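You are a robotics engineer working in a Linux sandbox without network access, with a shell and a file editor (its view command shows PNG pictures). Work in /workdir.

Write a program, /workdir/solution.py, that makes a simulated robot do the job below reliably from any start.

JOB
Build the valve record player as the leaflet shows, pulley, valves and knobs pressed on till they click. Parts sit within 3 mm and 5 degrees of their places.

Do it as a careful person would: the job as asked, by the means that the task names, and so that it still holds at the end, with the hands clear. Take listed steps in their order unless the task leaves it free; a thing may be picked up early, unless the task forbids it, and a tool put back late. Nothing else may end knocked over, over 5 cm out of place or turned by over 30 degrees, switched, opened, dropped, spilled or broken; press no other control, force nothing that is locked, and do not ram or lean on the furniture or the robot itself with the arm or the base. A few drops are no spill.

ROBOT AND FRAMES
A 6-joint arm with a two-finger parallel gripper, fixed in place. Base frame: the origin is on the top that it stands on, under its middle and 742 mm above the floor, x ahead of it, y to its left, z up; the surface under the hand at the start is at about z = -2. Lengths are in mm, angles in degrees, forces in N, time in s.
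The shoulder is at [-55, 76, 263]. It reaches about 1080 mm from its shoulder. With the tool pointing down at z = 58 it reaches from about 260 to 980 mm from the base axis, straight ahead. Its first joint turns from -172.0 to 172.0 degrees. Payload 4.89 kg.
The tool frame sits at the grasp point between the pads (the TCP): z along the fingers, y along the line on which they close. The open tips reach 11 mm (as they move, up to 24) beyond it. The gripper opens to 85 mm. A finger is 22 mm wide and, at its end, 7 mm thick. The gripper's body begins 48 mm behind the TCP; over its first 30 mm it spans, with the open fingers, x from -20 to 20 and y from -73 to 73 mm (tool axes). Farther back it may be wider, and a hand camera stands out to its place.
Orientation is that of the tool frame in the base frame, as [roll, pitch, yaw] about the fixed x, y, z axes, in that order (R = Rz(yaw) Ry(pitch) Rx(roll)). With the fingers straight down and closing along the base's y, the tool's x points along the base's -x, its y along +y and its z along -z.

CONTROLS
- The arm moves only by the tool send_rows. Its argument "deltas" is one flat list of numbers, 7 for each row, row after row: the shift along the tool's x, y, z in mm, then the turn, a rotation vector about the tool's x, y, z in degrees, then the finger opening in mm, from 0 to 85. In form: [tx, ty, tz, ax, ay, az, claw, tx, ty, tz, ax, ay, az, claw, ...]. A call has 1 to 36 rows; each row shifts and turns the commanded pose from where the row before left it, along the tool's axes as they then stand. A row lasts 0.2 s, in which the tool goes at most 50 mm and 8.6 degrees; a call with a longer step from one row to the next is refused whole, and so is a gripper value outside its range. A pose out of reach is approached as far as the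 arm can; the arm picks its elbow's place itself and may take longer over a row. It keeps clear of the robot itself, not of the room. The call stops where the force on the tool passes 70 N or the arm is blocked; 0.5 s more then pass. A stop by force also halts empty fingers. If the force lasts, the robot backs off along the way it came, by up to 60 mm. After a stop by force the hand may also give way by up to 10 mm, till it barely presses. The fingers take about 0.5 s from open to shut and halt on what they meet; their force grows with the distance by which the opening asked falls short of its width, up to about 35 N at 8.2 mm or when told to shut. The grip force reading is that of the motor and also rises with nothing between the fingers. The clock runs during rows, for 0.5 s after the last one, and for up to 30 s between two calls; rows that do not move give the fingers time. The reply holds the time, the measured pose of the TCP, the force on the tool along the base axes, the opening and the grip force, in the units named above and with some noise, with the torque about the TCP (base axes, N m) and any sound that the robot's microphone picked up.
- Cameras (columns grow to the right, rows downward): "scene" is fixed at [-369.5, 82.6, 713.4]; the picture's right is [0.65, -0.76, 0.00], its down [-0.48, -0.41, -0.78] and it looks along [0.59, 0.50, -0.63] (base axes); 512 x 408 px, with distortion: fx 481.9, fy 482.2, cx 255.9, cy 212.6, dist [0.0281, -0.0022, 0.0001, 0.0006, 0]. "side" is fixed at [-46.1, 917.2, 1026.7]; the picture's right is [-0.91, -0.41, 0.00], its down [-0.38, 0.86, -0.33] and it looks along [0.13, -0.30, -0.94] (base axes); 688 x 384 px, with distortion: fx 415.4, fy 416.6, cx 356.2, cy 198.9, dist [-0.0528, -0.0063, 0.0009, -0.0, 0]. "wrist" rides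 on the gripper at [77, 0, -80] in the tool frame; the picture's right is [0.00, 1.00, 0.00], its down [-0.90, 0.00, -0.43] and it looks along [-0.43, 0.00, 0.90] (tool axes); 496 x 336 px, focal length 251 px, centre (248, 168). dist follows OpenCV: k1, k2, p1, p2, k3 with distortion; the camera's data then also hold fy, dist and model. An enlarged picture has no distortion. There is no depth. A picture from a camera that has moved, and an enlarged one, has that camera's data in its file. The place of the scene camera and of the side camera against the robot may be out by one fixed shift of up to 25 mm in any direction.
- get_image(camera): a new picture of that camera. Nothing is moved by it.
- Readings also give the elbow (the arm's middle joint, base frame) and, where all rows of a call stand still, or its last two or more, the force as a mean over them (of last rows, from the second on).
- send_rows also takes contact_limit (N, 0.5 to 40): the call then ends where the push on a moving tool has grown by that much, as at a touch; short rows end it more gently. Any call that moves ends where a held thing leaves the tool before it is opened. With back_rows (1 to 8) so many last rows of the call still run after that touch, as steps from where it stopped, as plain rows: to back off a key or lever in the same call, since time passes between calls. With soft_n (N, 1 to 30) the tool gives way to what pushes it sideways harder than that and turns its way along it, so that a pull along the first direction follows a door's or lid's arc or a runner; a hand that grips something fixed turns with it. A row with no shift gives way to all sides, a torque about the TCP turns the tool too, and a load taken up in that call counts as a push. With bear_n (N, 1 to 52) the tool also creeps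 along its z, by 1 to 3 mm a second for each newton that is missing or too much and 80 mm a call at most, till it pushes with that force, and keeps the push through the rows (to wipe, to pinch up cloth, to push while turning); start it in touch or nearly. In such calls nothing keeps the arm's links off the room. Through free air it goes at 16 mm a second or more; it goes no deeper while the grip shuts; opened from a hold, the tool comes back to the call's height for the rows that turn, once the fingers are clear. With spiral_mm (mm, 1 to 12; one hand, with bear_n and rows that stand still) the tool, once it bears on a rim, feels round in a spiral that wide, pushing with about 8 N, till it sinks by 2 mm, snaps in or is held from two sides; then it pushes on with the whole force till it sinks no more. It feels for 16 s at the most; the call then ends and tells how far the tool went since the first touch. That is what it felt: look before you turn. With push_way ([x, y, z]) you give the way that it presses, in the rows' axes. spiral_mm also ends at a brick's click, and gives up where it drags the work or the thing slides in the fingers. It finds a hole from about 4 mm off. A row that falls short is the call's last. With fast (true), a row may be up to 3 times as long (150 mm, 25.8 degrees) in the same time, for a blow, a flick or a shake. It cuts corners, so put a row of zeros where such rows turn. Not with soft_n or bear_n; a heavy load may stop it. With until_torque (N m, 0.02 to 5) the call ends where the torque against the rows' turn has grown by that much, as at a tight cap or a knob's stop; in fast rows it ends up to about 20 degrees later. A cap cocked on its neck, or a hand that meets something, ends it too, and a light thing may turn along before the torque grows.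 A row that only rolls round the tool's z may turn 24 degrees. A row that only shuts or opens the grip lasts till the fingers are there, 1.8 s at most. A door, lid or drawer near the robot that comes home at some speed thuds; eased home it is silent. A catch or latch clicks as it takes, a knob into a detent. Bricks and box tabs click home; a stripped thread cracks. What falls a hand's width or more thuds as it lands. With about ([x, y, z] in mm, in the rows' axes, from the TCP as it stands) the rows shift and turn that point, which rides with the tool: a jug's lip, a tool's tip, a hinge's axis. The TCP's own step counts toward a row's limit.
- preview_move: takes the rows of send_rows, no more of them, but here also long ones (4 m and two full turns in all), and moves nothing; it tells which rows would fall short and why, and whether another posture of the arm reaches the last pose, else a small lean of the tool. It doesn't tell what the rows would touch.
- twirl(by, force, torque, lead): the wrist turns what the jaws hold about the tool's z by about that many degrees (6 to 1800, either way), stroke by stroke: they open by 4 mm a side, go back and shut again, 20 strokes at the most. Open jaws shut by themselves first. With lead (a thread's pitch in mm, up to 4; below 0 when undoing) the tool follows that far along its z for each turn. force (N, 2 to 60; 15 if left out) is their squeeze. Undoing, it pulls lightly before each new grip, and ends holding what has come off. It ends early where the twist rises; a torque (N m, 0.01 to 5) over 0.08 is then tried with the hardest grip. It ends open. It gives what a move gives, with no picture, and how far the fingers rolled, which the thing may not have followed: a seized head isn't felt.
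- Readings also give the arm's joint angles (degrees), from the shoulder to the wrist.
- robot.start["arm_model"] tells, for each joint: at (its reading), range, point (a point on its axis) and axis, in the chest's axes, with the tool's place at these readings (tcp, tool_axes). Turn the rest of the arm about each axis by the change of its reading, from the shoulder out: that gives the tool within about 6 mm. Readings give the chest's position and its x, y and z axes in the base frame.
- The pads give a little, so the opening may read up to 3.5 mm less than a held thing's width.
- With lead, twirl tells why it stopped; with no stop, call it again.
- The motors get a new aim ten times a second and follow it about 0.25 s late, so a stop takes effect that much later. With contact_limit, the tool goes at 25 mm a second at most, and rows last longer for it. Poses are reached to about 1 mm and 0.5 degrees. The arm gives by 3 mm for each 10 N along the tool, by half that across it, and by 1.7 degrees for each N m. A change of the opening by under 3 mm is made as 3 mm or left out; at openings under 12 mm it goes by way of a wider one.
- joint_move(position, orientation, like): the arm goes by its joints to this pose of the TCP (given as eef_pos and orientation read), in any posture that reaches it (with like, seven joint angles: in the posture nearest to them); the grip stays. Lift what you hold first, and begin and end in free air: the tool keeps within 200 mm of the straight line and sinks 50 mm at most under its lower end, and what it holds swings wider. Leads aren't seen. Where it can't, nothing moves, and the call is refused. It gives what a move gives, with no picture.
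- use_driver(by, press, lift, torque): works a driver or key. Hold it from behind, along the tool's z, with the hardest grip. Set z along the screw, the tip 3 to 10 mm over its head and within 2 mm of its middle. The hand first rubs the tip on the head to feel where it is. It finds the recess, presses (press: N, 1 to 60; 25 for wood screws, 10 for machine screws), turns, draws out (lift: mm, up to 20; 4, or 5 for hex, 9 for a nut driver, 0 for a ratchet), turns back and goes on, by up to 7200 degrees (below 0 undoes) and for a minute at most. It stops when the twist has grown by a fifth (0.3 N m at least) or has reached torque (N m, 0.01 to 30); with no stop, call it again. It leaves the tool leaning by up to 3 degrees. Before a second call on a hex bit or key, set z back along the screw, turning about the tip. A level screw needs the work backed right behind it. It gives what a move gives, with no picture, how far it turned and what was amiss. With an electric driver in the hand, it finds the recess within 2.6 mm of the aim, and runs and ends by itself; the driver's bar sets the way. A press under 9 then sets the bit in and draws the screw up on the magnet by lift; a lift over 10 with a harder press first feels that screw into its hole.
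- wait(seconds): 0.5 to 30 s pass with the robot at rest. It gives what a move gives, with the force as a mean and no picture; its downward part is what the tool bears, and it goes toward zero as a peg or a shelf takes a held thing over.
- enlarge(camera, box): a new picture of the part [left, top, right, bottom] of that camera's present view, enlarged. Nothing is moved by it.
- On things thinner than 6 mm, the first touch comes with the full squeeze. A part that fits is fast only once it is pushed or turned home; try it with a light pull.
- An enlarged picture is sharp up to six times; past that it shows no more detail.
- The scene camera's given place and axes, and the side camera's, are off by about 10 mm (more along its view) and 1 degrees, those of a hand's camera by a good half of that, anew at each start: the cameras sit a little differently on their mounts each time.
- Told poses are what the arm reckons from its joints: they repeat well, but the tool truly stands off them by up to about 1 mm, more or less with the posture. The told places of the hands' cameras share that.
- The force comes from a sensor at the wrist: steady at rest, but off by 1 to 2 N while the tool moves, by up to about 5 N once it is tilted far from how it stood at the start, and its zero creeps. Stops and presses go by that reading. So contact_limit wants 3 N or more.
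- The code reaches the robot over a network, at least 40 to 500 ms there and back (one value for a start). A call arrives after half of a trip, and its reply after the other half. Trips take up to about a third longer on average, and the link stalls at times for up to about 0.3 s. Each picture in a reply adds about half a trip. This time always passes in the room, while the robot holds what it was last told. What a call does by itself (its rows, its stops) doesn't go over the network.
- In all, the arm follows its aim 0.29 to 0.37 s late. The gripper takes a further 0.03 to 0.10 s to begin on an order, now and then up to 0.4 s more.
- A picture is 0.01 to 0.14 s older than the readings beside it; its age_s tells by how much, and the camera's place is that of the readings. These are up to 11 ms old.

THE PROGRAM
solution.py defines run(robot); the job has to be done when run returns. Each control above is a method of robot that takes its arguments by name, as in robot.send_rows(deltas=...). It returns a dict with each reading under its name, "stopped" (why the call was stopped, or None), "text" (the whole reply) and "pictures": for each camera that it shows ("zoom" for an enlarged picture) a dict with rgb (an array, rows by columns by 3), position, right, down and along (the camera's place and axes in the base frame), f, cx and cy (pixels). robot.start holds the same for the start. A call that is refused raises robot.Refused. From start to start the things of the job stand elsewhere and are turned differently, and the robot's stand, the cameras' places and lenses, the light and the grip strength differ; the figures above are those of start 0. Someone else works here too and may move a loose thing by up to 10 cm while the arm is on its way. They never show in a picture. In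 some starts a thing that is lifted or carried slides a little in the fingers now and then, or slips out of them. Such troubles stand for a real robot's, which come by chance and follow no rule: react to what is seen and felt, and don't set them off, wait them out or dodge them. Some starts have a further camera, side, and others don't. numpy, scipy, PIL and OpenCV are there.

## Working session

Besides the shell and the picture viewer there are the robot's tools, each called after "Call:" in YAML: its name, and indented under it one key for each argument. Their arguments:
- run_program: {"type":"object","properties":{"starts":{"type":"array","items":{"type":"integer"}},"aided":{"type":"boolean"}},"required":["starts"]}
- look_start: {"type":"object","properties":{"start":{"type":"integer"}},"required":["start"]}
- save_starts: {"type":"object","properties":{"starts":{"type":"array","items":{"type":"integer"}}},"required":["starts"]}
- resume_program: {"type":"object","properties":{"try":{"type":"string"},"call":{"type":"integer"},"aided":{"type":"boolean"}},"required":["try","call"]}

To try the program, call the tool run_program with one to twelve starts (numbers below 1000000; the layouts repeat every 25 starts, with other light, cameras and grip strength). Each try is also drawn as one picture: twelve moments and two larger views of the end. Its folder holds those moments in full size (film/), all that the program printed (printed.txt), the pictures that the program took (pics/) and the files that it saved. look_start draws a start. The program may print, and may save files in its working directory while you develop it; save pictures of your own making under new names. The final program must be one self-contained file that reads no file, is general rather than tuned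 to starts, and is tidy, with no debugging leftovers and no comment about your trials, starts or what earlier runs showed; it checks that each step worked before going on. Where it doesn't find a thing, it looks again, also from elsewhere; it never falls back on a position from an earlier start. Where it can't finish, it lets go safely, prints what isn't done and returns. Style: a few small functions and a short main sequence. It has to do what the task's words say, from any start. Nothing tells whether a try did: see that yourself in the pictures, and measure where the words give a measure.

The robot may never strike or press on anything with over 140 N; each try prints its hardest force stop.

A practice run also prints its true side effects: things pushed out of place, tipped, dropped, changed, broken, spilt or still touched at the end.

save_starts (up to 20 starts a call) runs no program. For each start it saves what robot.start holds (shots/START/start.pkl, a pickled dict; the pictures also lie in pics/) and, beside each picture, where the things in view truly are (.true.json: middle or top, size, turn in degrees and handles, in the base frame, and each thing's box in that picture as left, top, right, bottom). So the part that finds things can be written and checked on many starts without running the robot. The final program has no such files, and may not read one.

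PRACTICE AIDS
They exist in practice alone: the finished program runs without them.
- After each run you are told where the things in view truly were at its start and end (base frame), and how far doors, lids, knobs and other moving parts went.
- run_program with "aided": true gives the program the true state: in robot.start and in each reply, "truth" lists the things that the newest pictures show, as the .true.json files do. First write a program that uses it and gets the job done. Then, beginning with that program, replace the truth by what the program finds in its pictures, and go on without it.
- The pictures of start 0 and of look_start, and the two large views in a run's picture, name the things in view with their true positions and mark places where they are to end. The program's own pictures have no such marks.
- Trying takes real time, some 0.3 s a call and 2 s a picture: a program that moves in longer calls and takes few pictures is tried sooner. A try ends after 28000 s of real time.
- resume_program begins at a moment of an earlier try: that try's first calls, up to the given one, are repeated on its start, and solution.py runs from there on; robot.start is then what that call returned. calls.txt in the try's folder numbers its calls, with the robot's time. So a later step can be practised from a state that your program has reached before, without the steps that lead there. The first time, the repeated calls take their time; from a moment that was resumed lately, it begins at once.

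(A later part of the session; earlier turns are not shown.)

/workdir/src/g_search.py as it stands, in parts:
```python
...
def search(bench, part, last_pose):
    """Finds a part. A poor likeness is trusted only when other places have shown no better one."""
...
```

```bash
cd /workdir && cat > mk.sh <<'E'
cat $(ls src/*.py | grep -v zdebug) | grep -v '# DBG$' > solution.py
python3 -c "import solution" && wc -l solution.py && grep -n -E "DBG|say\(|show\(|keep\(|_STATE|truth|open\(" solution.py; awk 'length>124' solution.py
E
sh mk.sh; python3 -m pyflakes solution.py 2>&1 | head; cp solution.py old/final_037.py
```

```text
1471 solution.py
1057:def in_the_open(bench, part, pose, grasp):
1087:            return Plan(inv(pose) @ tool, width, in_the_open(bench, part, pose, inv(pose) @ tool), 0, 0)
1231:                bench.travel(raised(in_the_open(bench, part, arm.pose @ hold, inv(hold)) @ inv(hold), 30))
    homes = [pose for pose in (bench.kit @ part.home, bench.seat(part)) if norm((carry(pose, part.middle) - point)[:2]) < 30]
    kit, share = refine(FITTINGS, bench.kit, [view], (1, 1, 0.01, 1e-3, 1e-3, 1e-3), posed(part.solids, bench.arm.pose @ hold))
python3.13: No module named pyflakes
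```

Call:
run_program:
  starts: [100,101,102,103,104,105,106,107,108,109,110,111]

```text
start 100: the program ran to its end; ended at 1161 s after 1120 calls; force stops 0; side effects: none; picture: runs/037_start100/film.png
truly, at the start (base frame, mm): main bearing middle [-8.0, 359.0, 13.0], turned 18.0 degrees; spindle hub middle [139.0, 284.0, 45.0], turned -94.0 degrees; drive motor middle [74.0, 354.0, 60.0], turned -94.0 degrees; vinyl single middle [345.0, 902.0, 48.0], turned -94.0 degrees; idler wheel middle [148.0, 414.0, 41.0], turned -94.0 degrees; arm pillar middle [358.0, 400.0, 49.0], turned -94.0 degrees; platter middle [157.0, 914.0, 34.0], turned -94.0 degrees; record weight middle [209.0, 279.0, 45.0], turned -94.0 degrees; tone arm middle [102.0, 632.0, 29.0], turned -4.0 degrees; arm rest middle [353.0, 335.0, 50.0], turned -94.0 degrees; counterweight middle [349.0, 270.0, 42.0], turned -94.0 degrees; motor pulley middle [69.0, 289.0, 41.0], turned -94.0 degrees; radio valve middle [288.0, 404.0, 58.0], turned -94.0 degrees; radio valve middle [283.0, 340.0, 58.0], turned -94.0 degrees; radio valve middle [279.0, 275.0, 58.0], turned -94.0 degrees; control knob middle [218.0, 409.0, 43.0], turned -94.0 degrees
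truly, at the end (base frame, mm): main bearing middle [273.0, 662.0, 40.0], turned 13.0 degrees; spindle hub middle [273.0, 661.0, 65.0], turned -109.0 degrees; drive motor middle [365.0, 744.0, 48.0], turned -54.0 degrees; vinyl single middle [272.0, 662.0, 77.0], turned -91.0 degrees; idler wheel middle [355.0, 722.0, 67.0], turned -49.0 degrees; arm pillar middle [331.0, 536.0, 61.0], turned -153.0 degrees; platter middle [273.0, 662.0, 74.0], turned -124.0 degrees; record weight middle [272.0, 661.0, 88.0], turned -94.0 degrees; tone arm middle [271.0, 539.0, 87.0], turned -93.0 degrees; arm rest middle [237.0, 541.0, 61.0], turned -94.0 degrees; counterweight middle [363.0, 534.0, 90.0], turned -94.0 degrees; motor pulley middle [365.0, 744.0, 67.0], turned -64.0 degrees; radio valve middle [359.0, 481.0, 80.0], turned -94.0 degrees; radio valve middle [317.0, 484.0, 80.0], turned -94.0 degrees; radio valve middle [275.0, 487.0, 80.0], turned -81.0 degrees; control knob middle [231.0, 490.0, 58.0], turned -94.0 degrees
Setback with the drive motor: the drive motor has been moved.
The record player is built.

start 101: the program ran to its end; ended at 1108 s after 925 calls; force stops 0; side effects: none; picture: runs/037_start101/film.png
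truly, at the start (base frame, mm): main bearing middle [335.0, 379.0, 13.0], turned 83.0 degrees; spindle hub middle [373.0, 333.0, 43.0], turned 147.0 degrees; drive motor middle [329.0, 219.0, 60.0], turned -130.0 degrees; vinyl single middle [869.0, 505.0, 48.0], turned -130.0 degrees; idler wheel middle [424.0, 225.0, 41.0], turned -130.0 degrees; arm pillar middle [586.0, 91.0, 49.0], turned -130.0 degrees; platter middle [724.0, 625.0, 34.0], turned -130.0 degrees; record weight middle [395.0, 80.0, 45.0], turned -130.0 degrees; tone arm middle [515.0, 428.0, 29.0], turned -40.0 degrees; arm rest middle [544.0, 41.0, 50.0], turned -130.0 degrees; counterweight middle [503.0, -9.0, 42.0], turned -130.0 degrees; motor pulley middle [287.0, 169.0, 41.0], turned -130.0 degrees; radio valve middle [532.0, 135.0, 58.0], turned -130.0 degrees; radio valve middle [490.0, 85.0, 58.0], turned -130.0 degrees; radio valve middle [449.0, 35.0, 58.0], turned -130.0 degrees; control knob middle [478.0, 180.0, 43.0], turned -130.0 degrees
truly, at the end (base frame, mm): main bearing middle [670.0, 353.0, 40.0], turned 73.0 degrees; spindle hub middle [670.0, 353.0, 65.0], turned 136.0 degrees; drive motor middle [793.0, 365.0, 48.0], turned 8.0 degrees; vinyl single middle [670.0, 353.0, 77.0], turned -124.0 degrees; idler wheel middle [771.0, 353.0, 67.0], turned -85.0 degrees; arm pillar middle [644.0, 215.0, 61.0], turned -69.0 degrees; platter middle [670.0, 353.0, 74.0], turned -130.0 degrees; record weight middle [670.0, 353.0, 88.0], turned -130.0 degrees; tone arm middle [597.0, 253.0, 87.0], turned -129.0 degrees; arm rest middle [571.0, 276.0, 61.0], turned -130.0 degrees; counterweight middle [668.0, 195.0, 90.0], turned -130.0 degrees; motor pulley middle [793.0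, 365.0, 67.0], turned -99.0 degrees; radio valve middle [634.0, 155.0, 80.0], turned -129.0 degrees; radio valve middle [602.0, 182.0, 80.0], turned -130.0 degrees; radio valve middle [570.0, 209.0, 80.0], turned -129.0 degrees; control knob middle [536.0, 237.0, 58.0], turned -130.0 degrees
Setback with the drive motor: the hand was stopped, or lost what it held.
The record player is built.

start 102: the program ran to its end; ended at 888 s after 832 calls; force stops 0; side effects: none; picture: runs/037_start102/film.png
truly, at the start (base frame, mm): main bearing middle [254.0, 293.0, 13.0], turned 53.0 degrees; spindle hub middle [319.0, 166.0, 45.0], turned -129.0 degrees; drive motor middle [306.0, 260.0, 60.0], turned -129.0 degrees; vinyl single middle [844.0, 552.0, 48.0], turned -129.0 degrees; idler wheel middle [401.0, 267.0, 41.0], turned -129.0 degrees; arm pillar middle [564.0, 134.0, 49.0], turned -129.0 degrees; platter middle [698.0, 670.0, 34.0], turned -129.0 degrees; record weight middle [374.0, 122.0, 45.0], turned -129.0 degrees; tone arm middle [490.0, 471.0, 29.0], turned -39.0 degrees; arm rest middle [523.0, 84.0, 50.0], turned -129.0 degrees; counterweight middle [482.0, 33.0, 42.0], turned -129.0 degrees; motor pulley middle [265.0, 210.0, 41.0], turned -129.0 degrees; radio valve middle [510.0, 178.0, 58.0], turned -129.0 degrees; radio valve middle [469.0, 128.0, 58.0], turned -129.0 degrees; radio valve middle [428.0, 77.0, 58.0], turned -129.0 degrees; control knob middle [456.0, 222.0, 43.0], turned -129.0 degrees
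truly, at the end (base frame, mm): main bearing middle [646.0, 397.0, 40.0], turned 43.0 degrees; spindle hub middle [646.0, 397.0, 65.0], turned -129.0 degrees; drive motor middle [769.0, 411.0, 48.0], turned -99.0 degrees; vinyl single middle [646.0, 397.0, 77.0], turned -123.0 degrees; idler wheel middle [747.0, 399.0, 67.0], turned -84.0 degrees; arm pillar middle [622.0, 260.0, 61.0], turned 173.0 degrees; platter middle [647.0, 396.0, 74.0], turned -174.0 degrees; record weight middle [646.0, 396.0, 88.0], turned -129.0 degrees; tone arm middle [576.0, 298.0, 87.0], turned -129.0 degrees; arm rest middle [548.0, 319.0, 62.0], turned -129.0 degrees; counterweight middle [647.0, 240.0, 90.0], turned -129.0 degrees; motor pulley middle [769.0, 411.0, 67.0], turned -99.0 degrees; radio valve middle [613.0, 200.0, 80.0], turned -129.0 degrees; radio valve middle [580.0, 226.0, 80.0], turned -129.0 degrees; radio valve middle [548.0, 253.0, 80.0], turned -129.0 degrees; control knob middle [514.0, 280.0, 58.0], turned -129.0 degrees
The record player is built.

start 103: the program ran to its end; ended at 982 s after 845 calls; force stops 0; side effects: none; picture: runs/037_start103/film.png
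truly, at the start (base frame, mm): main bearing middle [54.0, 456.0, 28.0], turned -93.0 degrees; spindle hub middle [-26.0, 462.0, 34.0], turned 31.0 degrees; drive motor middle [51.0, 391.0, 60.0], turned -93.0 degrees; vinyl single middle [313.0, 944.0, 48.0], turned -93.0 degrees; idler wheel middle [124.0, 453.0, 41.0], turned -93.0 degrees; arm pillar middle [334.0, 442.0, 49.0], turned -93.0 degrees; platter middle [125.0, 953.0, 34.0], turned -93.0 degrees; record weight middle [188.0, 320.0, 45.0], turned -93.0 degrees; tone arm middle [75.0, 671.0, 29.0], turned -3.0 degrees; arm rest middle [331.0, 378.0, 50.0], turned -93.0 degrees; counterweight middle [328.0, 313.0, 42.0], turned -93.0 degrees; motor pulley middle [48.0, 327.0, 41.0], turned -93.0 degrees; radio valve middle [264.0, 446.0, 58.0], turned -93.0 degrees; radio valve middle [261.0, 381.0, 58.0], turned -93.0 degrees; radio valve middle [258.0, 316.0, 58.0], turned -93.0 degrees; control knob middle [194.0, 449.0, 43.0], turned -93.0 degrees
truly, at the end (base frame, mm): main bearing middle [245.0, 702.0, 40.0], turned -93.0 degrees; spindle hub middle [245.0, 702.0, 65.0], turned 28.0 degrees; drive motor middle [335.0, 786.0, 48.0], turned -63.0 degrees; vinyl single middle [245.0, 702.0, 77.0], turned -86.0 degrees; idler wheel middle [326.0, 764.0, 67.0], turned -48.0 degrees; arm pillar middle [306.0, 578.0, 61.0], turned -153.0 degrees; platter middle [245.0, 702.0, 74.0], turned 177.0 degrees; record weight middle [245.0, 702.0, 88.0], turned -126.0 degrees; tone arm middle [246.0, 581.0, 87.0], turned -93.0 degrees; arm rest middle [211.0, 582.0, 62.0], turned -93.0 degrees; counterweight middle [338.0, 577.0, 90.0], turned -93.0 degrees; motor pulley middle [335.0, 786.0, 67.0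], turned -63.0 degrees; radio valve middle [334.0, 524.0, 80.0], turned -93.0 degrees; radio valve middle [292.0, 526.0, 80.0], turned -93.0 degrees; radio valve middle [250.0, 528.0, 80.0], turned -93.0 degrees; control knob middle [206.0, 530.0, 58.0], turned -93.0 degrees
Setback with the record weight: the record weight has been moved.
The record player is built.

start 104: the program ran to its end; ended at 1119 s after 1162 calls; force stops 0; side effects: none; picture: runs/037_start104/film.png
truly, at the start (base frame, mm): main bearing middle [23.0, 473.0, 22.0], turned 36.0 degrees; spindle hub middle [141.0, 271.0, 45.0], turned -86.0 degrees; drive motor middle [67.0, 331.0, 60.0], turned -86.0 degrees; vinyl single middle [262.0, 910.0, 48.0], turned -86.0 degrees; idler wheel middle [133.0, 400.0, 41.0], turned -86.0 degrees; arm pillar middle [342.0, 415.0, 49.0], turned -86.0 degrees; platter middle [75.0, 898.0, 34.0], turned -86.0 degrees; record weight middle [211.0, 276.0, 45.0], turned -86.0 degrees; tone arm middle [58.0, 611.0, 29.0], turned 4.0 degrees; arm rest middle [347.0, 350.0, 50.0], turned -86.0 degrees; counterweight middle [351.0, 285.0, 42.0], turned -86.0 degrees; motor pulley middle [72.0, 266.0, 41.0], turned -86.0 degrees; radio valve middle [272.0, 410.0, 58.0], turned -86.0 degrees; radio valve middle [277.0, 345.0, 58.0], turned -86.0 degrees; radio valve middle [281.0, 280.0, 58.0], turned -86.0 degrees; control knob middle [202.0, 405.0, 43.0], turned -86.0 degrees
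truly, at the end (base frame, mm): main bearing middle [223.0, 663.0, 40.0], turned 24.0 degrees; spindle hub middle [223.0, 663.0, 65.0], turned -119.0 degrees; drive motor middle [303.0, 757.0, 48.0], turned -56.0 degrees; vinyl single middle [223.0, 663.0, 77.0], turned -80.0 degrees; idler wheel middle [296.0, 733.0, 67.0], turned -41.0 degrees; arm pillar middle [299.0, 546.0, 61.0], turned -145.0 degrees; platter middle [223.0, 663.0, 74.0], turned -133.0 degrees; record weight middle [222.0, 663.0, 88.0], turned -86.0 degrees; tone arm middle [239.0, 542.0, 87.0], turned -86.0 degrees; arm rest middle [203.0, 539.0, 61.0], turned -87.0 degrees; counterweight middle [330.0, 548.0, 90.0], turned -86.0 degrees; motor pulley middle [303.0, 757.0, 67.0], turned -86.0 degrees; radio valve middle [333.0, 496.0, 80.0], turned -86.0 degrees; radio valve middle [291.0, 493.0, 80.0], turned -86.0 degrees; radio valve middle [249.0, 490.0, 80.0], turned -86.0 degrees; control knob middle [205.0, 487.0, 58.0], turned -86.0 degrees
Setback with the platter: the hand was stopped, or lost what it held.
The record player is built.

start 105: the program ran to its end; ended at 992 s after 926 calls; force stops 0; side effects: none; picture: runs/037_start105/film.png
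truly, at the start (base frame, mm): main bearing middle [19.0, 356.0, 13.0], turned -135.0 degrees; spindle hub middle [7.0, 496.0, 34.0], turned -95.0 degrees; drive motor middle [85.0, 368.0, 60.0], turned -85.0 degrees; vinyl single middle [272.0, 950.0, 48.0], turned -85.0 degrees; idler wheel middle [149.0, 438.0, 41.0], turned -85.0 degrees; arm pillar middle [359.0, 455.0, 49.0], turned -85.0 degrees; platter middle [85.0, 935.0, 34.0], turned -85.0 degrees; record weight middle [230.0, 314.0, 45.0], turned -85.0 degrees; tone arm middle [72.0, 648.0, 29.0], turned 5.0 degrees; arm rest middle [364.0, 391.0, 50.0], turned -85.0 degrees; counterweight middle [369.0, 326.0, 42.0], turned -85.0 degrees; motor pulley middle [90.0, 303.0, 41.0], turned -85.0 degrees; radio valve middle [289.0, 450.0, 58.0], turned -85.0 degrees; radio valve middle [294.0, 385.0, 58.0], turned -85.0 degrees; radio valve middle [300.0, 320.0, 58.0], turned -85.0 degrees; control knob middle [219.0, 444.0, 43.0], turned -85.0 degrees
truly, at the end (base frame, mm): main bearing middle [237.0, 702.0, 40.0], turned -145.0 degrees; spindle hub middle [236.0, 702.0, 65.0], turned -105.0 degrees; drive motor middle [315.0, 797.0, 48.0], turned -55.0 degrees; vinyl single middle [236.0, 702.0, 77.0], turned -79.0 degrees; idler wheel middle [308.0, 773.0, 67.0], turned -40.0 degrees; arm pillar middle [314.0, 586.0, 61.0], turned -131.0 degrees; platter middle [236.0, 702.0, 74.0], turned -161.0 degrees; record weight middle [236.0, 701.0, 88.0], turned -85.0 degrees; tone arm middle [254.0, 581.0, 87.0], turned -85.0 degrees; arm rest middle [218.0, 577.0, 61.0], turned -85.0 degrees; counterweight middle [345.0, 589.0, 90.0], turned -85.0 degrees; motor pulley middle [315.0, 797.0, 67.0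], turned -56.0 degrees; radio valve middle [348.0, 536.0, 80.0], turned -85.0 degrees; radio valve middle [307.0, 532.0, 80.0], turned -85.0 degrees; radio valve middle [265.0, 529.0, 80.0], turned -85.0 degrees; control knob middle [221.0, 526.0, 58.0], turned -85.0 degrees
The record player is built.

start 106: the program ran to its end; ended at 1363 s after 1191 calls; force stops 0; side effects: none; picture: runs/037_start106/film.png
truly, at the start (base frame, mm): main bearing middle [86.0, 508.0, 22.0], turned -171.0 degrees; spindle hub middle [-32.0, 375.0, 34.0], turned 174.0 degrees; drive motor middle [57.0, 379.0, 60.0], turned -95.0 degrees; vinyl single middle [335.0, 924.0, 48.0], turned -95.0 degrees; idler wheel middle [132.0, 438.0, 41.0], turned -95.0 degrees; arm pillar middle [341.0, 422.0, 49.0], turned -95.0 degrees; platter middle [147.0, 939.0, 34.0], turned -95.0 degrees; record weight middle [191.0, 303.0, 45.0], turned -95.0 degrees; tone arm middle [89.0, 657.0, 29.0], turned -5.0 degrees; arm rest middle [336.0, 357.0, 50.0], turned -95.0 degrees; counterweight middle [331.0, 292.0, 42.0], turned -95.0 degrees; motor pulley middle [52.0, 314.0, 41.0], turned -95.0 degrees; radio valve middle [271.0, 427.0, 58.0], turned -95.0 degrees; radio valve middle [266.0, 362.0, 58.0], turned -95.0 degrees; radio valve middle [261.0, 298.0, 58.0], turned -95.0 degrees; control knob middle [202.0, 433.0, 43.0], turned -95.0 degrees
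truly, at the end (base frame, mm): main bearing middle [260.0, 684.0, 40.0], turned -174.0 degrees; spindle hub middle [260.0, 684.0, 65.0], turned 169.0 degrees; drive motor middle [353.0, 765.0, 48.0], turned -65.0 degrees; vinyl single middle [260.0, 684.0, 77.0], turned -87.0 degrees; idler wheel middle [342.0, 743.0, 67.0], turned -50.0 degrees; arm pillar middle [316.0, 557.0, 61.0], turned -150.0 degrees; platter middle [260.0, 685.0, 74.0], turned -154.0 degrees; record weight middle [259.0, 685.0, 88.0], turned -95.0 degrees; tone arm middle [256.0, 561.0, 87.0], turned -94.0 degrees; arm rest middle [222.0, 565.0, 61.0], turned -94.0 degrees; counterweight middle [347.0, 555.0, 90.0], turned -95.0 degrees; motor pulley middle [353.0, 765.0, 67.0], turned -65.0 degrees; radio valve middle [344.0, 503.0, 80.0], turned -95.0 degrees; radio valve middle [302.0, 506.0, 80.0], turned -95.0 degrees; radio valve middle [260.0, 510.0, 80.0], turned -95.0 degrees; control knob middle [216.0, 513.0, 58.0], turned -95.0 degrees
Setback with the main bearing: the main bearing has been moved.
The record player is built.

start 107: the program ran to its end; ended at 849 s after 863 calls; force stops 0; side effects: none; picture: runs/037_start107/film.png
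truly, at the start (base frame, mm): main bearing middle [312.0, 421.0, 13.0], turned -30.0 degrees; spindle hub middle [277.0, 190.0, 45.0], turned -134.0 degrees; drive motor middle [272.0, 286.0, 60.0], turned -134.0 degrees; vinyl single middle [832.0, 532.0, 48.0], turned -134.0 degrees; idler wheel middle [367.0, 284.0, 41.0], turned -134.0 degrees; arm pillar middle [519.0, 139.0, 49.0], turned -134.0 degrees; platter middle [696.0, 662.0, 34.0], turned -134.0 degrees; record weight middle [328.0, 142.0, 45.0], turned -134.0 degrees; tone arm middle [473.0, 481.0, 29.0], turned -44.0 degrees; arm rest middle [474.0, 92.0, 50.0], turned -134.0 degrees; counterweight middle [429.0, 45.0, 42.0], turned -134.0 degrees; motor pulley middle [227.0, 239.0, 41.0], turned -134.0 degrees; radio valve middle [469.0, 187.0, 58.0], turned -134.0 degrees; radio valve middle [424.0, 140.0, 58.0], turned -134.0 degrees; radio valve middle [379.0, 93.0, 58.0], turned -134.0 degrees; control knob middle [418.0, 236.0, 43.0], turned -134.0 degrees
truly, at the end (base frame, mm): main bearing middle [622.0, 394.0, 40.0], turned -29.0 degrees; spindle hub middle [621.0, 394.0, 65.0], turned -134.0 degrees; drive motor middle [746.0, 398.0, 48.0], turned -104.0 degrees; vinyl single middle [622.0, 393.0, 77.0], turned -123.0 degrees; idler wheel middle [723.0, 387.0, 67.0], turned -89.0 degrees; arm pillar middle [586.0, 259.0, 61.0], turned 166.0 degrees; platter middle [621.0, 394.0, 74.0], turned -146.0 degrees; record weight middle [621.0, 394.0, 88.0], turned -134.0 degrees; tone arm middle [543.0, 301.0, 87.0], turned -134.0 degrees; arm rest middle [517.0, 325.0, 61.0], turned -134.0 degrees; counterweight middle [609.0, 237.0, 90.0], turned -134.0 degrees; motor pulley middle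 [746.0, 398.0, 67.0], turned -117.0 degrees; radio valve middle [573.0, 200.0, 80.0], turned -134.0 degrees; radio valve middle [542.0, 229.0, 80.0], turned -134.0 degrees; radio valve middle [512.0, 259.0, 81.0], turned -128.0 degrees; control knob middle [480.0, 289.0, 58.0], turned -133.0 degrees
The record player is built.

start 108: the program ran to its end; ended at 938 s after 1057 calls; force stops 0; side effects: none; picture: runs/037_start108/film.png
truly, at the start (base frame, mm): main bearing middle [277.0, 350.0, 13.0], turned -93.0 degrees; spindle hub middle [233.0, 293.0, 34.0], turned 14.0 degrees; drive motor middle [280.0, 254.0, 60.0], turned -137.0 degrees; vinyl single middle [851.0, 473.0, 48.0], turned -137.0 degrees; idler wheel middle [376.0, 248.0, 41.0], turned -137.0 degrees; arm pillar middle [520.0, 96.0, 49.0], turned -137.0 degrees; platter middle [722.0, 610.0, 34.0], turned -137.0 degrees; record weight middle [329.0, 108.0, 45.0], turned -137.0 degrees; tone arm middle [490.0, 440.0, 29.0], turned -47.0 degrees; arm rest middle [473.0, 51.0, 50.0], turned -137.0 degrees; counterweight middle [426.0, 6.0, 42.0], turned -137.0 degrees; motor pulley middle [233.0, 210.0, 41.0], turned -137.0 degrees; radio valve middle [472.0, 147.0, 58.0], turned -137.0 degrees; radio valve middle [425.0, 102.0, 58.0], turned -137.0 degrees; radio valve middle [378.0, 57.0, 58.0], turned -137.0 degrees; control knob middle [424.0, 197.0, 43.0], turned -137.0 degrees
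truly, at the end (base frame, mm): main bearing middle [635.0, 345.0, 40.0], turned -94.0 degrees; spindle hub middle [635.0, 345.0, 65.0], turned 12.0 degrees; drive motor middle [759.0, 344.0, 48.0], turned -107.0 degrees; vinyl single middle [635.0, 346.0, 77.0], turned -134.0 degrees; idler wheel middle [736.0, 333.0, 67.0], turned -92.0 degrees; arm pillar middle [593.0, 212.0, 61.0], turned -76.0 degrees; platter middle [635.0, 345.0, 74.0], turned -137.0 degrees; record weight middle [634.0, 346.0, 88.0], turned -136.0 degrees; tone arm middle [551.0, 256.0, 87.0], turned -136.0 degrees; arm rest middle [527.0, 282.0, 61.0], turned -137.0 degrees; counterweight middle [614.0, 190.0, 90.0], turned -137.0 degrees; motor pulley middle [759.0, 344.0, 67.0], turned -136.0 degrees; radio valve middle [577.0, 154.0, 80.0], turned -136.0 degrees; radio valve middle [548.0, 185.0, 80.0], turned -137.0 degrees; radio valve middle [519.0, 215.0, 80.0], turned -137.0 degrees; control knob middle [488.0, 247.0, 58.0], turned -137.0 degrees
The record player is built.

start 109: the program ran to its end; ended at 1028 s after 834 calls; force stops 0; side effects: none; picture: runs/037_start109/film.png
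truly, at the start (base frame, mm): main bearing middle [-15.0, 407.0, 10.0], turned 101.0 degrees; spindle hub middle [132.0, 310.0, 45.0], turned -83.0 degrees; drive motor middle [55.0, 367.0, 60.0], turned -83.0 degrees; vinyl single middle [219.0, 956.0, 48.0], turned -83.0 degrees; idler wheel middle [116.0, 439.0, 41.0], turned -83.0 degrees; arm pillar middle [378.0, 531.0, 11.0], turned 11.0 degrees; platter middle [32.0, 933.0, 34.0], turned -83.0 degrees; record weight middle [201.0, 319.0, 45.0], turned -83.0 degrees; tone arm middle [31.0, 646.0, 29.0], turned 7.0 degrees; arm rest middle [333.0, 400.0, 50.0], turned -83.0 degrees; counterweight middle [340.0, 336.0, 42.0], turned -83.0 degrees; motor pulley middle [62.0, 302.0, 41.0], turned -83.0 degrees; radio valve middle [255.0, 456.0, 58.0], turned -83.0 degrees; radio valve middle [263.0, 392.0, 58.0], turned -83.0 degrees; radio valve middle [271.0, 327.0, 58.0], turned -83.0 degrees; control knob middle [186.0, 448.0, 43.0], turned -83.0 degrees
truly, at the end (base frame, mm): main bearing middle [193.0, 706.0, 40.0], turned 112.0 degrees; spindle hub middle [193.0, 706.0, 65.0], turned -83.0 degrees; drive motor middle [268.0, 804.0, 48.0], turned -53.0 degrees; vinyl single middle [193.0, 706.0, 77.0], turned -77.0 degrees; idler wheel middle [262.0, 780.0, 67.0], turned -38.0 degrees; arm pillar middle [274.0, 593.0, 61.0], turned -102.0 degrees; platter middle [193.0, 706.0, 74.0], turned -159.0 degrees; record weight middle [192.0, 706.0, 88.0], turned -83.0 degrees; tone arm middle [214.0, 584.0, 87.0], turned -82.0 degrees; arm rest middle [179.0, 581.0, 61.0], turned -83.0 degrees; counterweight middle [305.0, 596.0, 90.0], turned -83.0 degrees; motor pulley middle [268.0, 804.0, 67.0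], turned -53.0 degrees; radio valve middle [311.0, 545.0, 80.0], turned -83.0 degrees; radio valve middle [269.0, 540.0, 80.0], turned -83.0 degrees; radio valve middle [228.0, 535.0, 80.0], turned -83.0 degrees; control knob middle [184.0, 529.0, 58.0], turned -83.0 degrees
The record player is built.

start 110: the program ran to its end; ended at 1179 s after 825 calls; force stops 0; side effects: none; picture: runs/037_start110/film.png
truly, at the start (base frame, mm): main bearing middle [55.0, 526.0, 10.0], turned 56.0 degrees; spindle hub middle [190.0, 339.0, 45.0], turned -91.0 degrees; drive motor middle [120.0, 405.0, 60.0], turned -91.0 degrees; vinyl single middle [361.0, 967.0, 48.0], turned -91.0 degrees; idler wheel middle [191.0, 469.0, 41.0], turned -91.0 degrees; arm pillar middle [401.0, 467.0, 49.0], turned -91.0 degrees; platter middle [173.0, 969.0, 34.0], turned -91.0 degrees; record weight middle [260.0, 338.0, 45.0], turned -91.0 degrees; tone arm middle [134.0, 685.0, 29.0], turned -1.0 degrees; arm rest middle [400.0, 402.0, 50.0], turned -91.0 degrees; counterweight middle [400.0, 337.0, 42.0], turned -91.0 degrees; motor pulley middle [120.0, 340.0, 41.0], turned -91.0 degrees; radio valve middle [331.0, 467.0, 58.0], turned -91.0 degrees; radio valve middle [330.0, 402.0, 58.0], turned -91.0 degrees; radio valve middle [330.0, 337.0, 58.0], turned -91.0 degrees; control knob middle [261.0, 468.0, 43.0], turned -91.0 degrees
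truly, at the end (base frame, mm): main bearing middle [302.0, 723.0, 40.0], turned 14.0 degrees; spindle hub middle [302.0, 723.0, 65.0], turned -91.0 degrees; drive motor middle [389.0, 811.0, 48.0], turned -61.0 degrees; vinyl single middle [303.0, 723.0, 77.0], turned -86.0 degrees; idler wheel middle [380.0, 787.0, 67.0], turned -46.0 degrees; arm pillar middle [368.0, 600.0, 61.0], turned -31.0 degrees; platter middle [303.0, 723.0, 74.0], turned -136.0 degrees; record weight middle [302.0, 723.0, 88.0], turned -90.0 degrees; tone arm middle [307.0, 600.0, 87.0], turned -90.0 degrees; arm rest middle [272.0, 601.0, 61.0], turned -90.0 degrees; counterweight middle [399.0, 600.0, 90.0], turned -91.0 degrees; motor pulley middle [389.0, 811.0, 67.0], turned -60.0 degrees; radio valve middle [398.0, 548.0, 80.0], turned -91.0 degrees; radio valve middle [356.0, 548.0, 80.0], turned -91.0 degrees; radio valve middle [314.0, 549.0, 80.0], turned -91.0 degrees; control knob middle [270.0, 549.0, 58.0], turned -91.0 degrees
The record player is built.

start 111: the program ran to its end; ended at 1218 s after 959 calls; force stops 0; side effects: none; picture: runs/037_start111/film.png
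truly, at the start (base frame, mm): main bearing middle [339.0, 396.0, 22.0], turned 65.0 degrees; spindle hub middle [300.0, 185.0, 45.0], turned -130.0 degrees; drive motor middle [287.0, 279.0, 60.0], turned -130.0 degrees; vinyl single middle [828.0, 565.0, 48.0], turned -130.0 degrees; idler wheel middle [383.0, 285.0, 41.0], turned -130.0 degrees; arm pillar middle [544.0, 151.0, 49.0], turned -130.0 degrees; platter middle [684.0, 685.0, 34.0], turned -130.0 degrees; record weight middle [354.0, 140.0, 45.0], turned -130.0 degrees; tone arm middle [474.0, 488.0, 29.0], turned -40.0 degrees; arm rest middle [503.0, 101.0, 50.0], turned -130.0 degrees; counterweight middle [461.0, 51.0, 42.0], turned -130.0 degrees; motor pulley middle [246.0, 229.0, 41.0], turned -130.0 degrees; radio valve middle [490.0, 195.0, 58.0], turned -130.0 degrees; radio valve middle [449.0, 145.0, 58.0], turned -130.0 degrees; radio valve middle [407.0, 95.0, 58.0], turned -130.0 degrees; control knob middle [437.0, 240.0, 43.0], turned -130.0 degrees
truly, at the end (base frame, mm): main bearing middle [629.0, 412.0, 40.0], turned 56.0 degrees; spindle hub middle [629.0, 412.0, 65.0], turned -130.0 degrees; drive motor middle [752.0, 425.0, 48.0], turned -99.0 degrees; vinyl single middle [629.0, 412.0, 77.0], turned -126.0 degrees; idler wheel middle [730.0, 412.0, 67.0], turned -85.0 degrees; arm pillar middle [602.0, 275.0, 61.0], turned -72.0 degrees; platter middle [629.0, 412.0, 74.0], turned -175.0 degrees; record weight middle [628.0, 412.0, 88.0], turned -130.0 degrees; tone arm middle [555.0, 313.0, 87.0], turned -129.0 degrees; arm rest middle [529.0, 336.0, 61.0], turned -130.0 degrees; counterweight middle [627.0, 256.0, 90.0], turned -130.0 degrees; motor pulley middle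 [752.0, 425.0, 67.0], turned -100.0 degrees; radio valve middle [593.0, 215.0, 80.0], turned -130.0 degrees; radio valve middle [561.0, 242.0, 80.0], turned -130.0 degrees; radio valve middle [529.0, 269.0, 80.0], turned -130.0 degrees; control knob middle [495.0, 297.0, 58.0], turned -130.0 degrees
The record player is built.
```

```bash
cd /workdir && ls runs/037_start100 runs/037_start100/film; python3 -c "
from PIL import Image
print(Image.open('runs/037_start100/film.png').size)"; ls runs/037_start100/pics | tail -4
```

```text
runs/037_start100:
calls.txt
film
film.png
pics
printed.txt
solution.py

runs/037_start100/film:
00_0s.png
01_38s.png
02_59s.png
03_128s.png
04_203s.png
05_277s.png
06_373s.png
07_515s.png
08_713s.png
09_930s.png
10_1033s.png
11_1161s.png
(1280, 1000)
989_zoom.json
989_zoom.png
990_zoom.json
990_zoom.png
```

View /workdir/runs/037_start104/film.png

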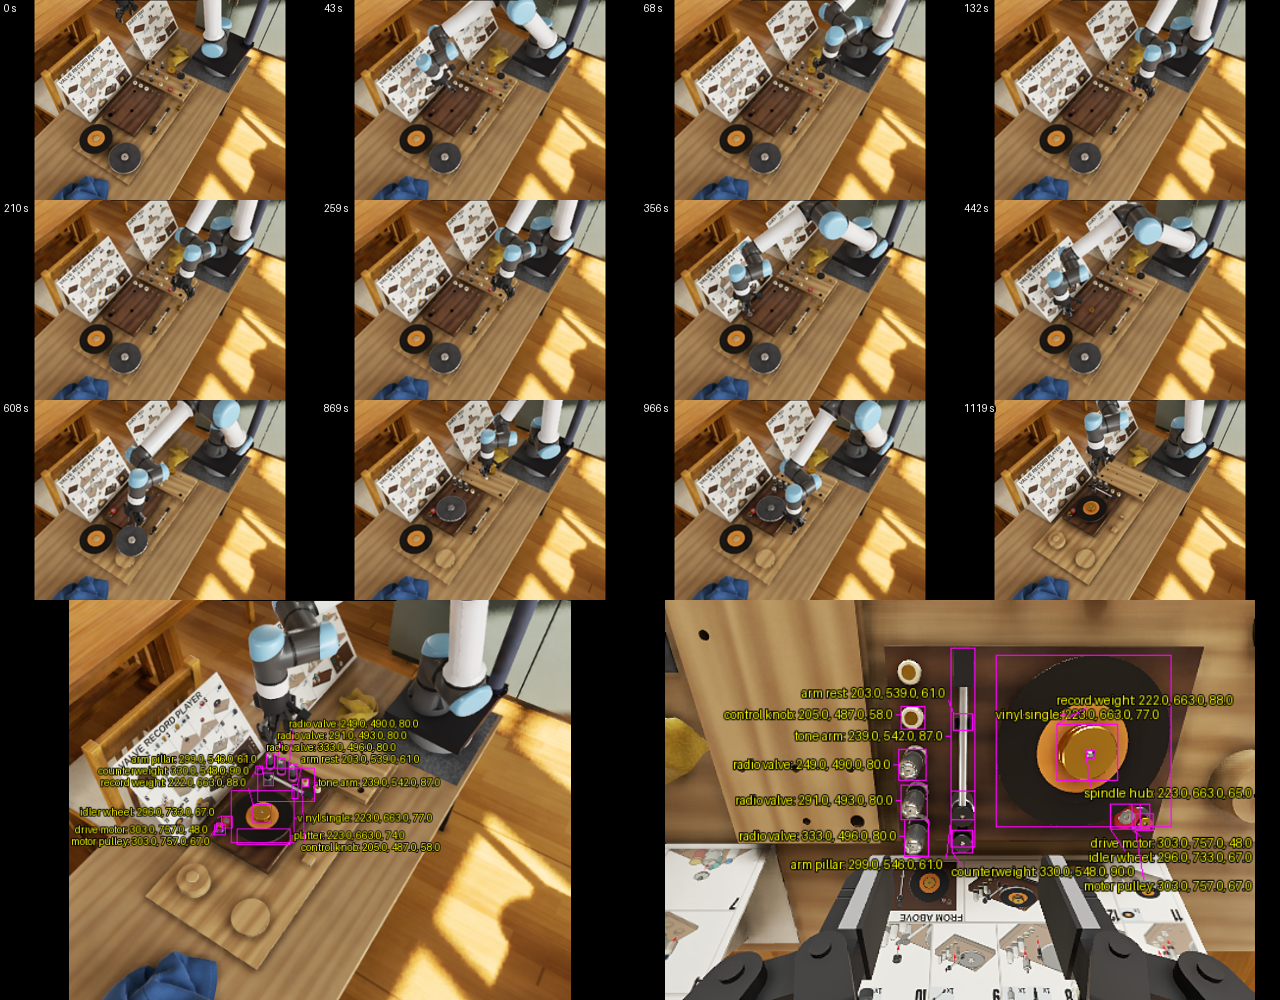

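```bash
cd /workdir && cat > ends.py <<'E'
import sys,glob
from PIL import Image, ImageDraw
fs=sorted(glob.glob(f'runs/{sys.argv[1]}_*/film.png')); o=Image.new('RGB',(4*360,3*280))
for i,f in enumerate(fs):
    im=Image.open(f).crop((860,620,1220,900)); ImageDraw.Draw(im).text((3,3),f.split('/')[1],fill=(255,255,255)); o.paste(im,(i%4*360,i//4*280))
o.save('v/a.png')
E
python3 ends.py 037
```

```text
(no output)
```

View /workdir/v/a.png

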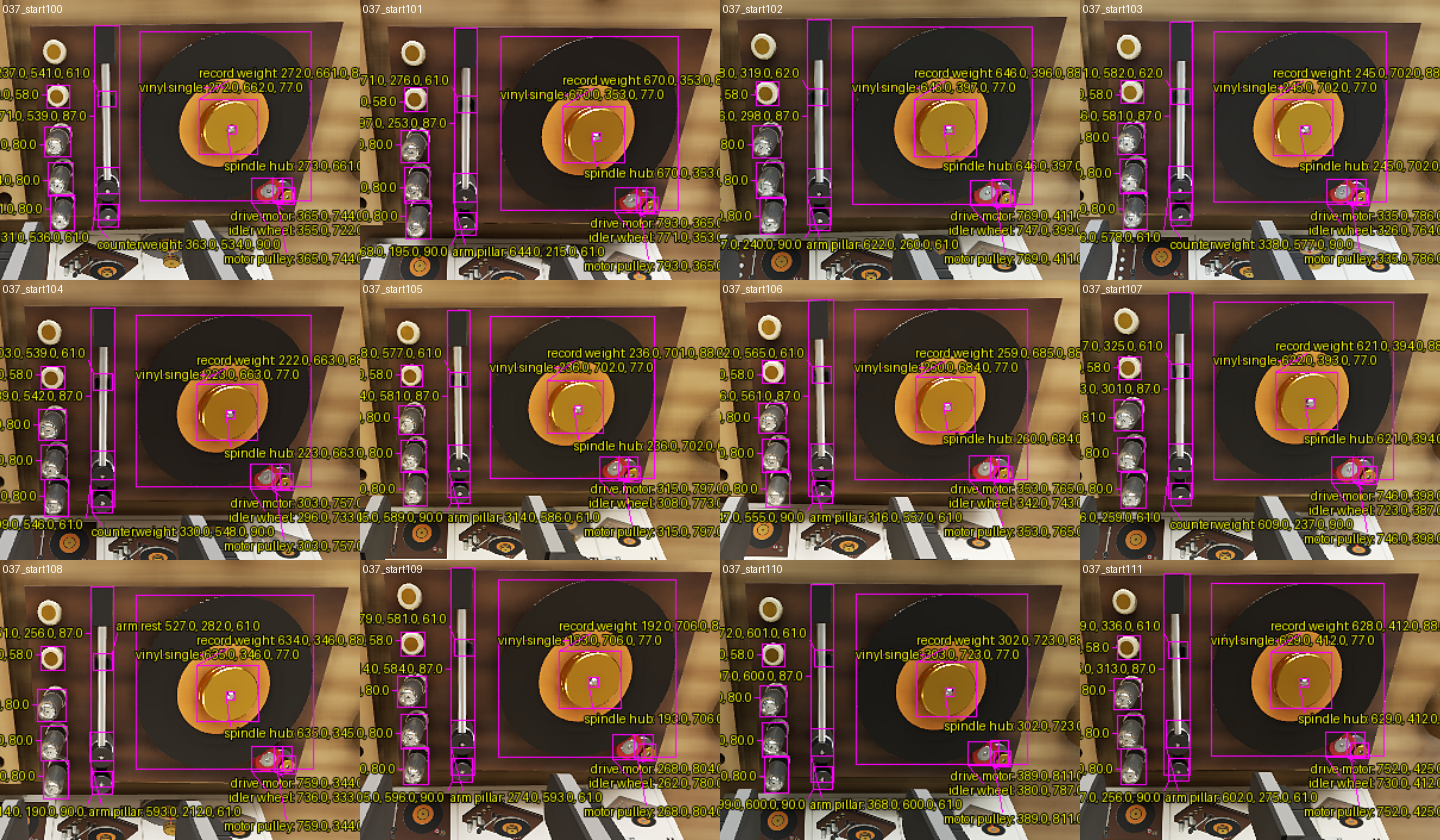

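```bash
cd /workdir && for d in runs/032_* runs/036_*; do echo -n "$(basename $d):$(grep -c 'heard.*snap' $d/log.txt) "; done; echo; grep -E "plan radio|LEAN.*valve|pressed|snap|left |off \[ *17[34].* 1[345]\." runs/036_start3/log.txt | awk '/plan radio/{n++} n>=3' | head -14 | sed 's/  */ /g' | cut -c1-130; echo; cat runs/032_*/log.txt runs/036_*/log.txt | grep -A1 -E "view .* (radio valve|control knob|motor pulley) " | grep -E "off \[ *(17[345]|-8[789])" | awk '{print $NF}' | sort | uniq -c; grep -h "LEAN after" runs/03[26]_*/log.txt | sed 's/  */ /g' | awk '{print $4,$5,$(NF-2),$NF}' | sort | uniq -c
```

```text
032_start25:6 032_start26:6 032_start27:6 032_start28:6 032_start30:6 032_start33:6 032_start34:6 032_start37:6 032_start43:6 032_start46:6 032_start47:6 032_start48:6 036_start12:6 036_start13:6 036_start15:6 036_start17:6 036_start18:6 036_start19:6 036_start3:6 036_start5:3 036_start8:5 036_start9:6 
 931.3 plan radio valve cost 5.5 w 22.0 tip [0. 0. 9.5] short 0 (0, 0) (0, 0) depth 8 tilt 0
1072.6 left [-0.07 0.48 -0.49] [-0.5 0.6 -0.6]
1089.6 plan radio valve cost 41.4 w 21.0 tip [-0. 0. 24.57] short 0 (51, -1) (40, 90) depth 8 tilt 0
1174.9 left [ 0.46 -1.83 1.4 ] [-0.4 1.3 13.1]
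1176.2 . [252.3 544.4 93.2] [-0.9 1.8 10.6] 20.4 34.8 heard: snap
1176.2 pressed 1 25 [-0.9 1.8 10.6] [ 0.46 -1.93 -1.5 ]
1181.3 off [174.5 13.89 49. ] [ 0.79 -0.32 0. ] true (2.4 0.6 0.8) tilt 5
1300.6 left [-0.22 0.45 -0.4 ] [-0.5 0.3 0.2]
1401.3 left [ 0.16 -0.25 -0.66] [-0.2 1.1 0.1]
1479.6 left [-0.18 0.67 0.4 ] [0.9 0.6 6.1]
1483.6 . [194.3 544.3 68.7] [-0.5 -1.1 22.1] 21.6 33.7 heard: snap
1483.6 pressed 1 25 [-0.5 -1.1 22.1] [-0.18 1.07 -2.6 ]
1515.1 left [0.03 0.28 3.6 ] [-0.9 -2. 12.4]
1517.7 pressed 0 25 [-1.2 -1.2 6. ] [-0.17 0.38 -4.6 ]

     88 0
     20 1
      5 2
      3 3
      1 4
      1 5
      7 control knob -0.1) 0
      2 control knob -0.2) 0
      1 control knob -0.4) 0
      1 control knob -0.6) 0
      1 control knob -0.8) 0
      2 control knob -1.0) 0
      2 control knob -1.1) 0
      1 control knob -1.3) 0
      1 motor pulley -0.0) 0
      5 motor pulley -0.1) 0
      1 motor pulley -0.2) 0
      1 motor pulley -0.4) 0
      1 motor pulley -0.5) 0
      3 motor pulley -0.6) 0
      1 motor pulley -0.8) 0
      1 motor pulley -0.9) 0
      2 motor pulley -1.0) 0
      2 motor pulley -1.1) 0
      1 motor pulley -1.3) 0
      1 motor pulley 0.2) 0
```

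```bash
cd /workdir && cat > t.py <<'E'
import glob,re
for f in sorted(glob.glob('runs/0[23][2-7]_*/log.txt')):
    if f[5:8] not in ('026','027','032','034','035','036'): continue
    L=[re.sub(' +',' ',l) for l in open(f)]
    for i,l in enumerate(L):
        m=re.search(r'off \[ ?(17[345]|-8[789]).*true \((.*)\) tilt (\d+)',l)
        if m and 2<int(m[3])<15 and re.search('valve|knob|pulley',L[i-1]):
            j=max(k for k in range(i) if ' plan ' in L[k])
            print(f[5:-8],L[j].split('plan')[1].split('cost')[0],L[j].split('short 0')[-1].split('depth')[0],'=>',m[2],'tilt',m[3],'view',L[i-1].split()[2],L[i-1].split()[-3])
            for x in L[j:i]:
                if re.search('in hand|SLID|LEAN',x): print('     ',x.strip()[6:110])
E
python3 t.py; grep -n -E "^[0-9]+ 118[01]\.[0-9] s" runs/036_start3/calls.txt
```

```text
026_start0  radio valve   (0, 0) (0, 0)  => 0.4 0.5 -0.6 tilt 3 view 49 0.69
      in hand [0.14 0.54 0. ] [ 0.01 -0.04 -0.01] 0.72 true (-0.6 0.4 0.1) tilt 0
      LEAN before radio valve (0.1 0.3 -0.6) tilt 0
      LEAN after radio valve (-0.0 2.3 -0.6) tilt 3
026_start1  radio valve   (0, 0) (0, 0)  => 0.1 0.5 -0.5 tilt 3 view 65 0.62
      in hand [-0.26 0.19 0. ] [-0. -0.01 -0. ] 0.77 true (-0.5 -0.4 0.5) tilt 0
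      in hand [ 0.23 -0.11 0. ] [ 0. -0.05 -0. ] 0.77 true (-0.9 -0.3 0.5) tilt 0
      LEAN before radio valve (-1.2 0.7 -0.5) tilt 1
      LEAN after radio valve (-0.4 1.3 -0.5) tilt 3
026_start12  radio valve   (0, 0) (0, 0)  => 0.0 1.4 -0.1 tilt 3 view 54 0.68
      in hand [-0.69 0.02 -0. ] [ 0. -0. 0.] 0.66 true (-1.0 -0.1 -0.5) tilt 0
      LEAN before radio valve (-0.3 -0.0 -0.1) tilt 0
      LEAN after radio valve (-0.1 2.0 -0.1) tilt 3
026_start23  radio valve   (0, 0) (0, 0)  => -0.3 0.7 -0.7 tilt 3 view 64 0.66
      in hand [0.06 0.04 0. ] [ 0. -0.09 -0. ] 0.79 true (0.0 0.7 0.7) tilt 0
      LEAN before radio valve (-0.4 0.4 -0.7) tilt 0
      LEAN after radio valve (-0.5 1.8 -0.7) tilt 3
026_start24  radio valve   (0, 0) (0, 0)  => -0.5 6.7 -0.3 tilt 3 view 50 0.38
      in hand [-0.29 0.51 0. ] [ 0.01 -0.04 0. ] 0.57 true (-0.5 0.5 0.1) tilt 0
      LEAN before radio valve (-0.6 0.5 -0.3) tilt 0
      LEAN after radio valve (-0.7 1.5 -0.3) tilt 3
026_start3  radio valve   (0, 0) (0, 0)  => 0.5 0.4 -0.2 tilt 3 view 65 0.72
      in hand [-0.58 0.75 0. ] [-0.01 -0.02 0. ] 0.63 true (0.4 -0.6 -0.5) tilt 0
      LEAN before radio valve (0.2 -0.0 -0.2) tilt 0
      LEAN after radio valve (0.2 1.0 -0.2) tilt 3
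026_start3  radio valve   (0, 0) (0, 0)  => 0.6 0.1 -0.2 tilt 3 view 68 0.65
      in hand [-0.89 0.67 0. ] [0.01 0.01 0. ] 0.67 true (-0.4 0.1 -0.8) tilt 0
      LEAN before radio valve (0.3 -0.1 -0.2) tilt 0
      LEAN after radio valve (0.3 0.9 -0.2) tilt 3
026_start8  radio valve   (0, 0) (0, 0)  => -0.5 1.1 -0.6 tilt 3 view 70 0.62
      in hand [-0.34 -0.4 0. ] [ 0.02 0.01 -0. ] 0.55 true (-0.5 -0.1 0.5) tilt 0
      in hand [0.12 0.19 0. ] [ 0.02 -0.01 -0. ] 0.54 true (-0.1 0.3 0.5) tilt 0
      LEAN before radio valve (0.7 0.9 -0.6) tilt 1
      LEAN after radio valve (-0.0 1.6 -0.6) tilt 3
026_start8  radio valve   (0, 0) (0, 0)  => -0.4 0.5 -0.6 tilt 3 view 73 0.59
      in hand [0.38 0.16 0. ] [ 0. -0.03 0. ] 0.59 true (0.5 0.3 0.4) tilt 0
      LEAN before radio valve (0.5 0.5 -0.6) tilt 0
      LEAN after radio valve (-0.2 1.1 -0.6) tilt 3
027_start29  radio valve   (0, 0) (0, 0)  => -1.0 8.0 0.6 tilt 6 view 55 0.43
      in hand [-0.37 -0.19 0. ] [-0. -0. 0.] 0.71 true (-0.4 0.2 0.4) tilt 0
      in hand [-0.49 0.3 -0. ] [ 0. 0. -0.] 0.71 true (-0.4 0.5 0.2) tilt 0
027_start45  radio valve   (0, 0) (0, 0)  => 0.6 1.2 -0.6 tilt 3 view 70 0.66
      in hand [-0.1 -0.3 -0. ] [ 0.01 -0.01 0. ] 0.75 true (-0.8 -0.5 0.8) tilt 0
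      in hand [ 0.19 0.27 -0. ] [-0. 0.01 -0. ] 0.77 true (-1.1 -0.1 0.8) tilt 0
032_start30  radio valve   (0, 0) (0, 0)  => -0.2 4.2 -0.2 tilt 3 view 64 0.41
      in hand [0.27 0.22 0. ] [ 0.02 -0.09 0. ] 0.65 true (0.0 0.3 -0.4) tilt 0
      in hand [-0.26 0.22 0. ] [ 0.01 -0.06 0. ] 0.7 true (-0.3 0.1 0.2) tilt 0
032_start47  radio valve   (0, 0) (0, 0)  => 0.3 0.6 -0.2 tilt 3 view 59 0.56
      in hand [-0.11 0.28 0. ] [-0. -0.06 0. ] 0.68 true (-0.6 -0.6 0.3) tilt 0
      in hand [-0.06 0.09 -0. ] [-0.01 -0. -0. ] 0.65 true (-0.0 -0.6 -0.1) tilt 0
034_start0  radio valve   (0, 0) (0, 0)  => 0.6 0.3 -0.7 tilt 3 view 72 0.64
      in hand [-0.38 0.08 -0. ] [ 0.01 -0.02 -0. ] 0.75 true (-0.8 0.1 -0.1) tilt 0
      in hand [-0.12 -0.02 -0. ] [ 0.01 -0.02 0. ] 0.71 true (-0.9 -0.8 0.6) tilt 0
034_start23  radio valve   (0, 0) (0, 0)  => 0.3 0.7 -0.8 tilt 3 view 61 0.7
      in hand [-0.48 -0.51 0. ] [ 0.02 -0.02 -0. ] 0.8 true (-0.0 0.2 0.2) tilt 0
      in hand [0.22 0.3 0. ] [ 0.01 -0.03 0. ] 0.76 true (0.8 0.6 1.0) tilt 0
035_start4  radio valve   (51, -87) (40, 0)  => -1.0 0.5 -0.3 tilt 3 view 58 0.62
      in hand [ 0.71 -0.57 0. ] [-0. 0.01 0.1 ] 0.52 true (0.6 -0.0 1.0) tilt 1
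      SLID [ 0.16 -0.97 1.09] [ 0. 0.24 -0.08] 0.67
      in hand [-0.25 0.24 0. ] [ 0. 0.01 -0.09] 0.62 true (0.2 1.7 -0.1) tilt 1
036_start17  radio valve   (0, 0) (0, 0)  => 0.3 0.7 -1.4 tilt 3 view 66 0.58
      in hand [ 0.49 -0.67 0. ] [ 0. -0.06 -0. ] 0.6 true (-0.7 -0.8 1.3) tilt 0
      in hand [0.07 0.08 0. ] [-0. -0.04 -0. ] 0.64 true (-1.3 0.1 1.4) tilt 0
036_start3  radio valve   (51, -1) (40, 90)  => 2.4 0.6 0.8 tilt 5 view 84 0.64
       in hand [-0.87 0.38 -0. ] [-0. 0.02 -0.04] 0.47 true (-0.2 0.9 4.9) tilt 1
       SLID [-3.27 0.39 1.02] [ 0.03 -4.01 0.41] 0.74
       in hand [ 0.92 -0.35 0. ] [0. 0.04 0.06] 0.58 true (1.8 0.3 3.0) tilt 2
       SLID [-0.16 -0.44 1.5 ] [0. 0.27 0.12] 0.78
036_start8  radio valve   (31, 73) (60, 0)  => 0.2 -0.5 0.6 tilt 4 view 75 0.4
      in hand [-0.26 0.43 0. ] [-0. -0. 0.16] 0.55 true (0.2 0.8 0.0) tilt 0
      in hand [ 0.17 -0.18 0. ] [ 0. 0.01 -0.05] 0.54 true (0.7 0.1 -0.1) tilt 0
721:721 1181.3 s send_rows
722:722 1181.6 s enlarge
```

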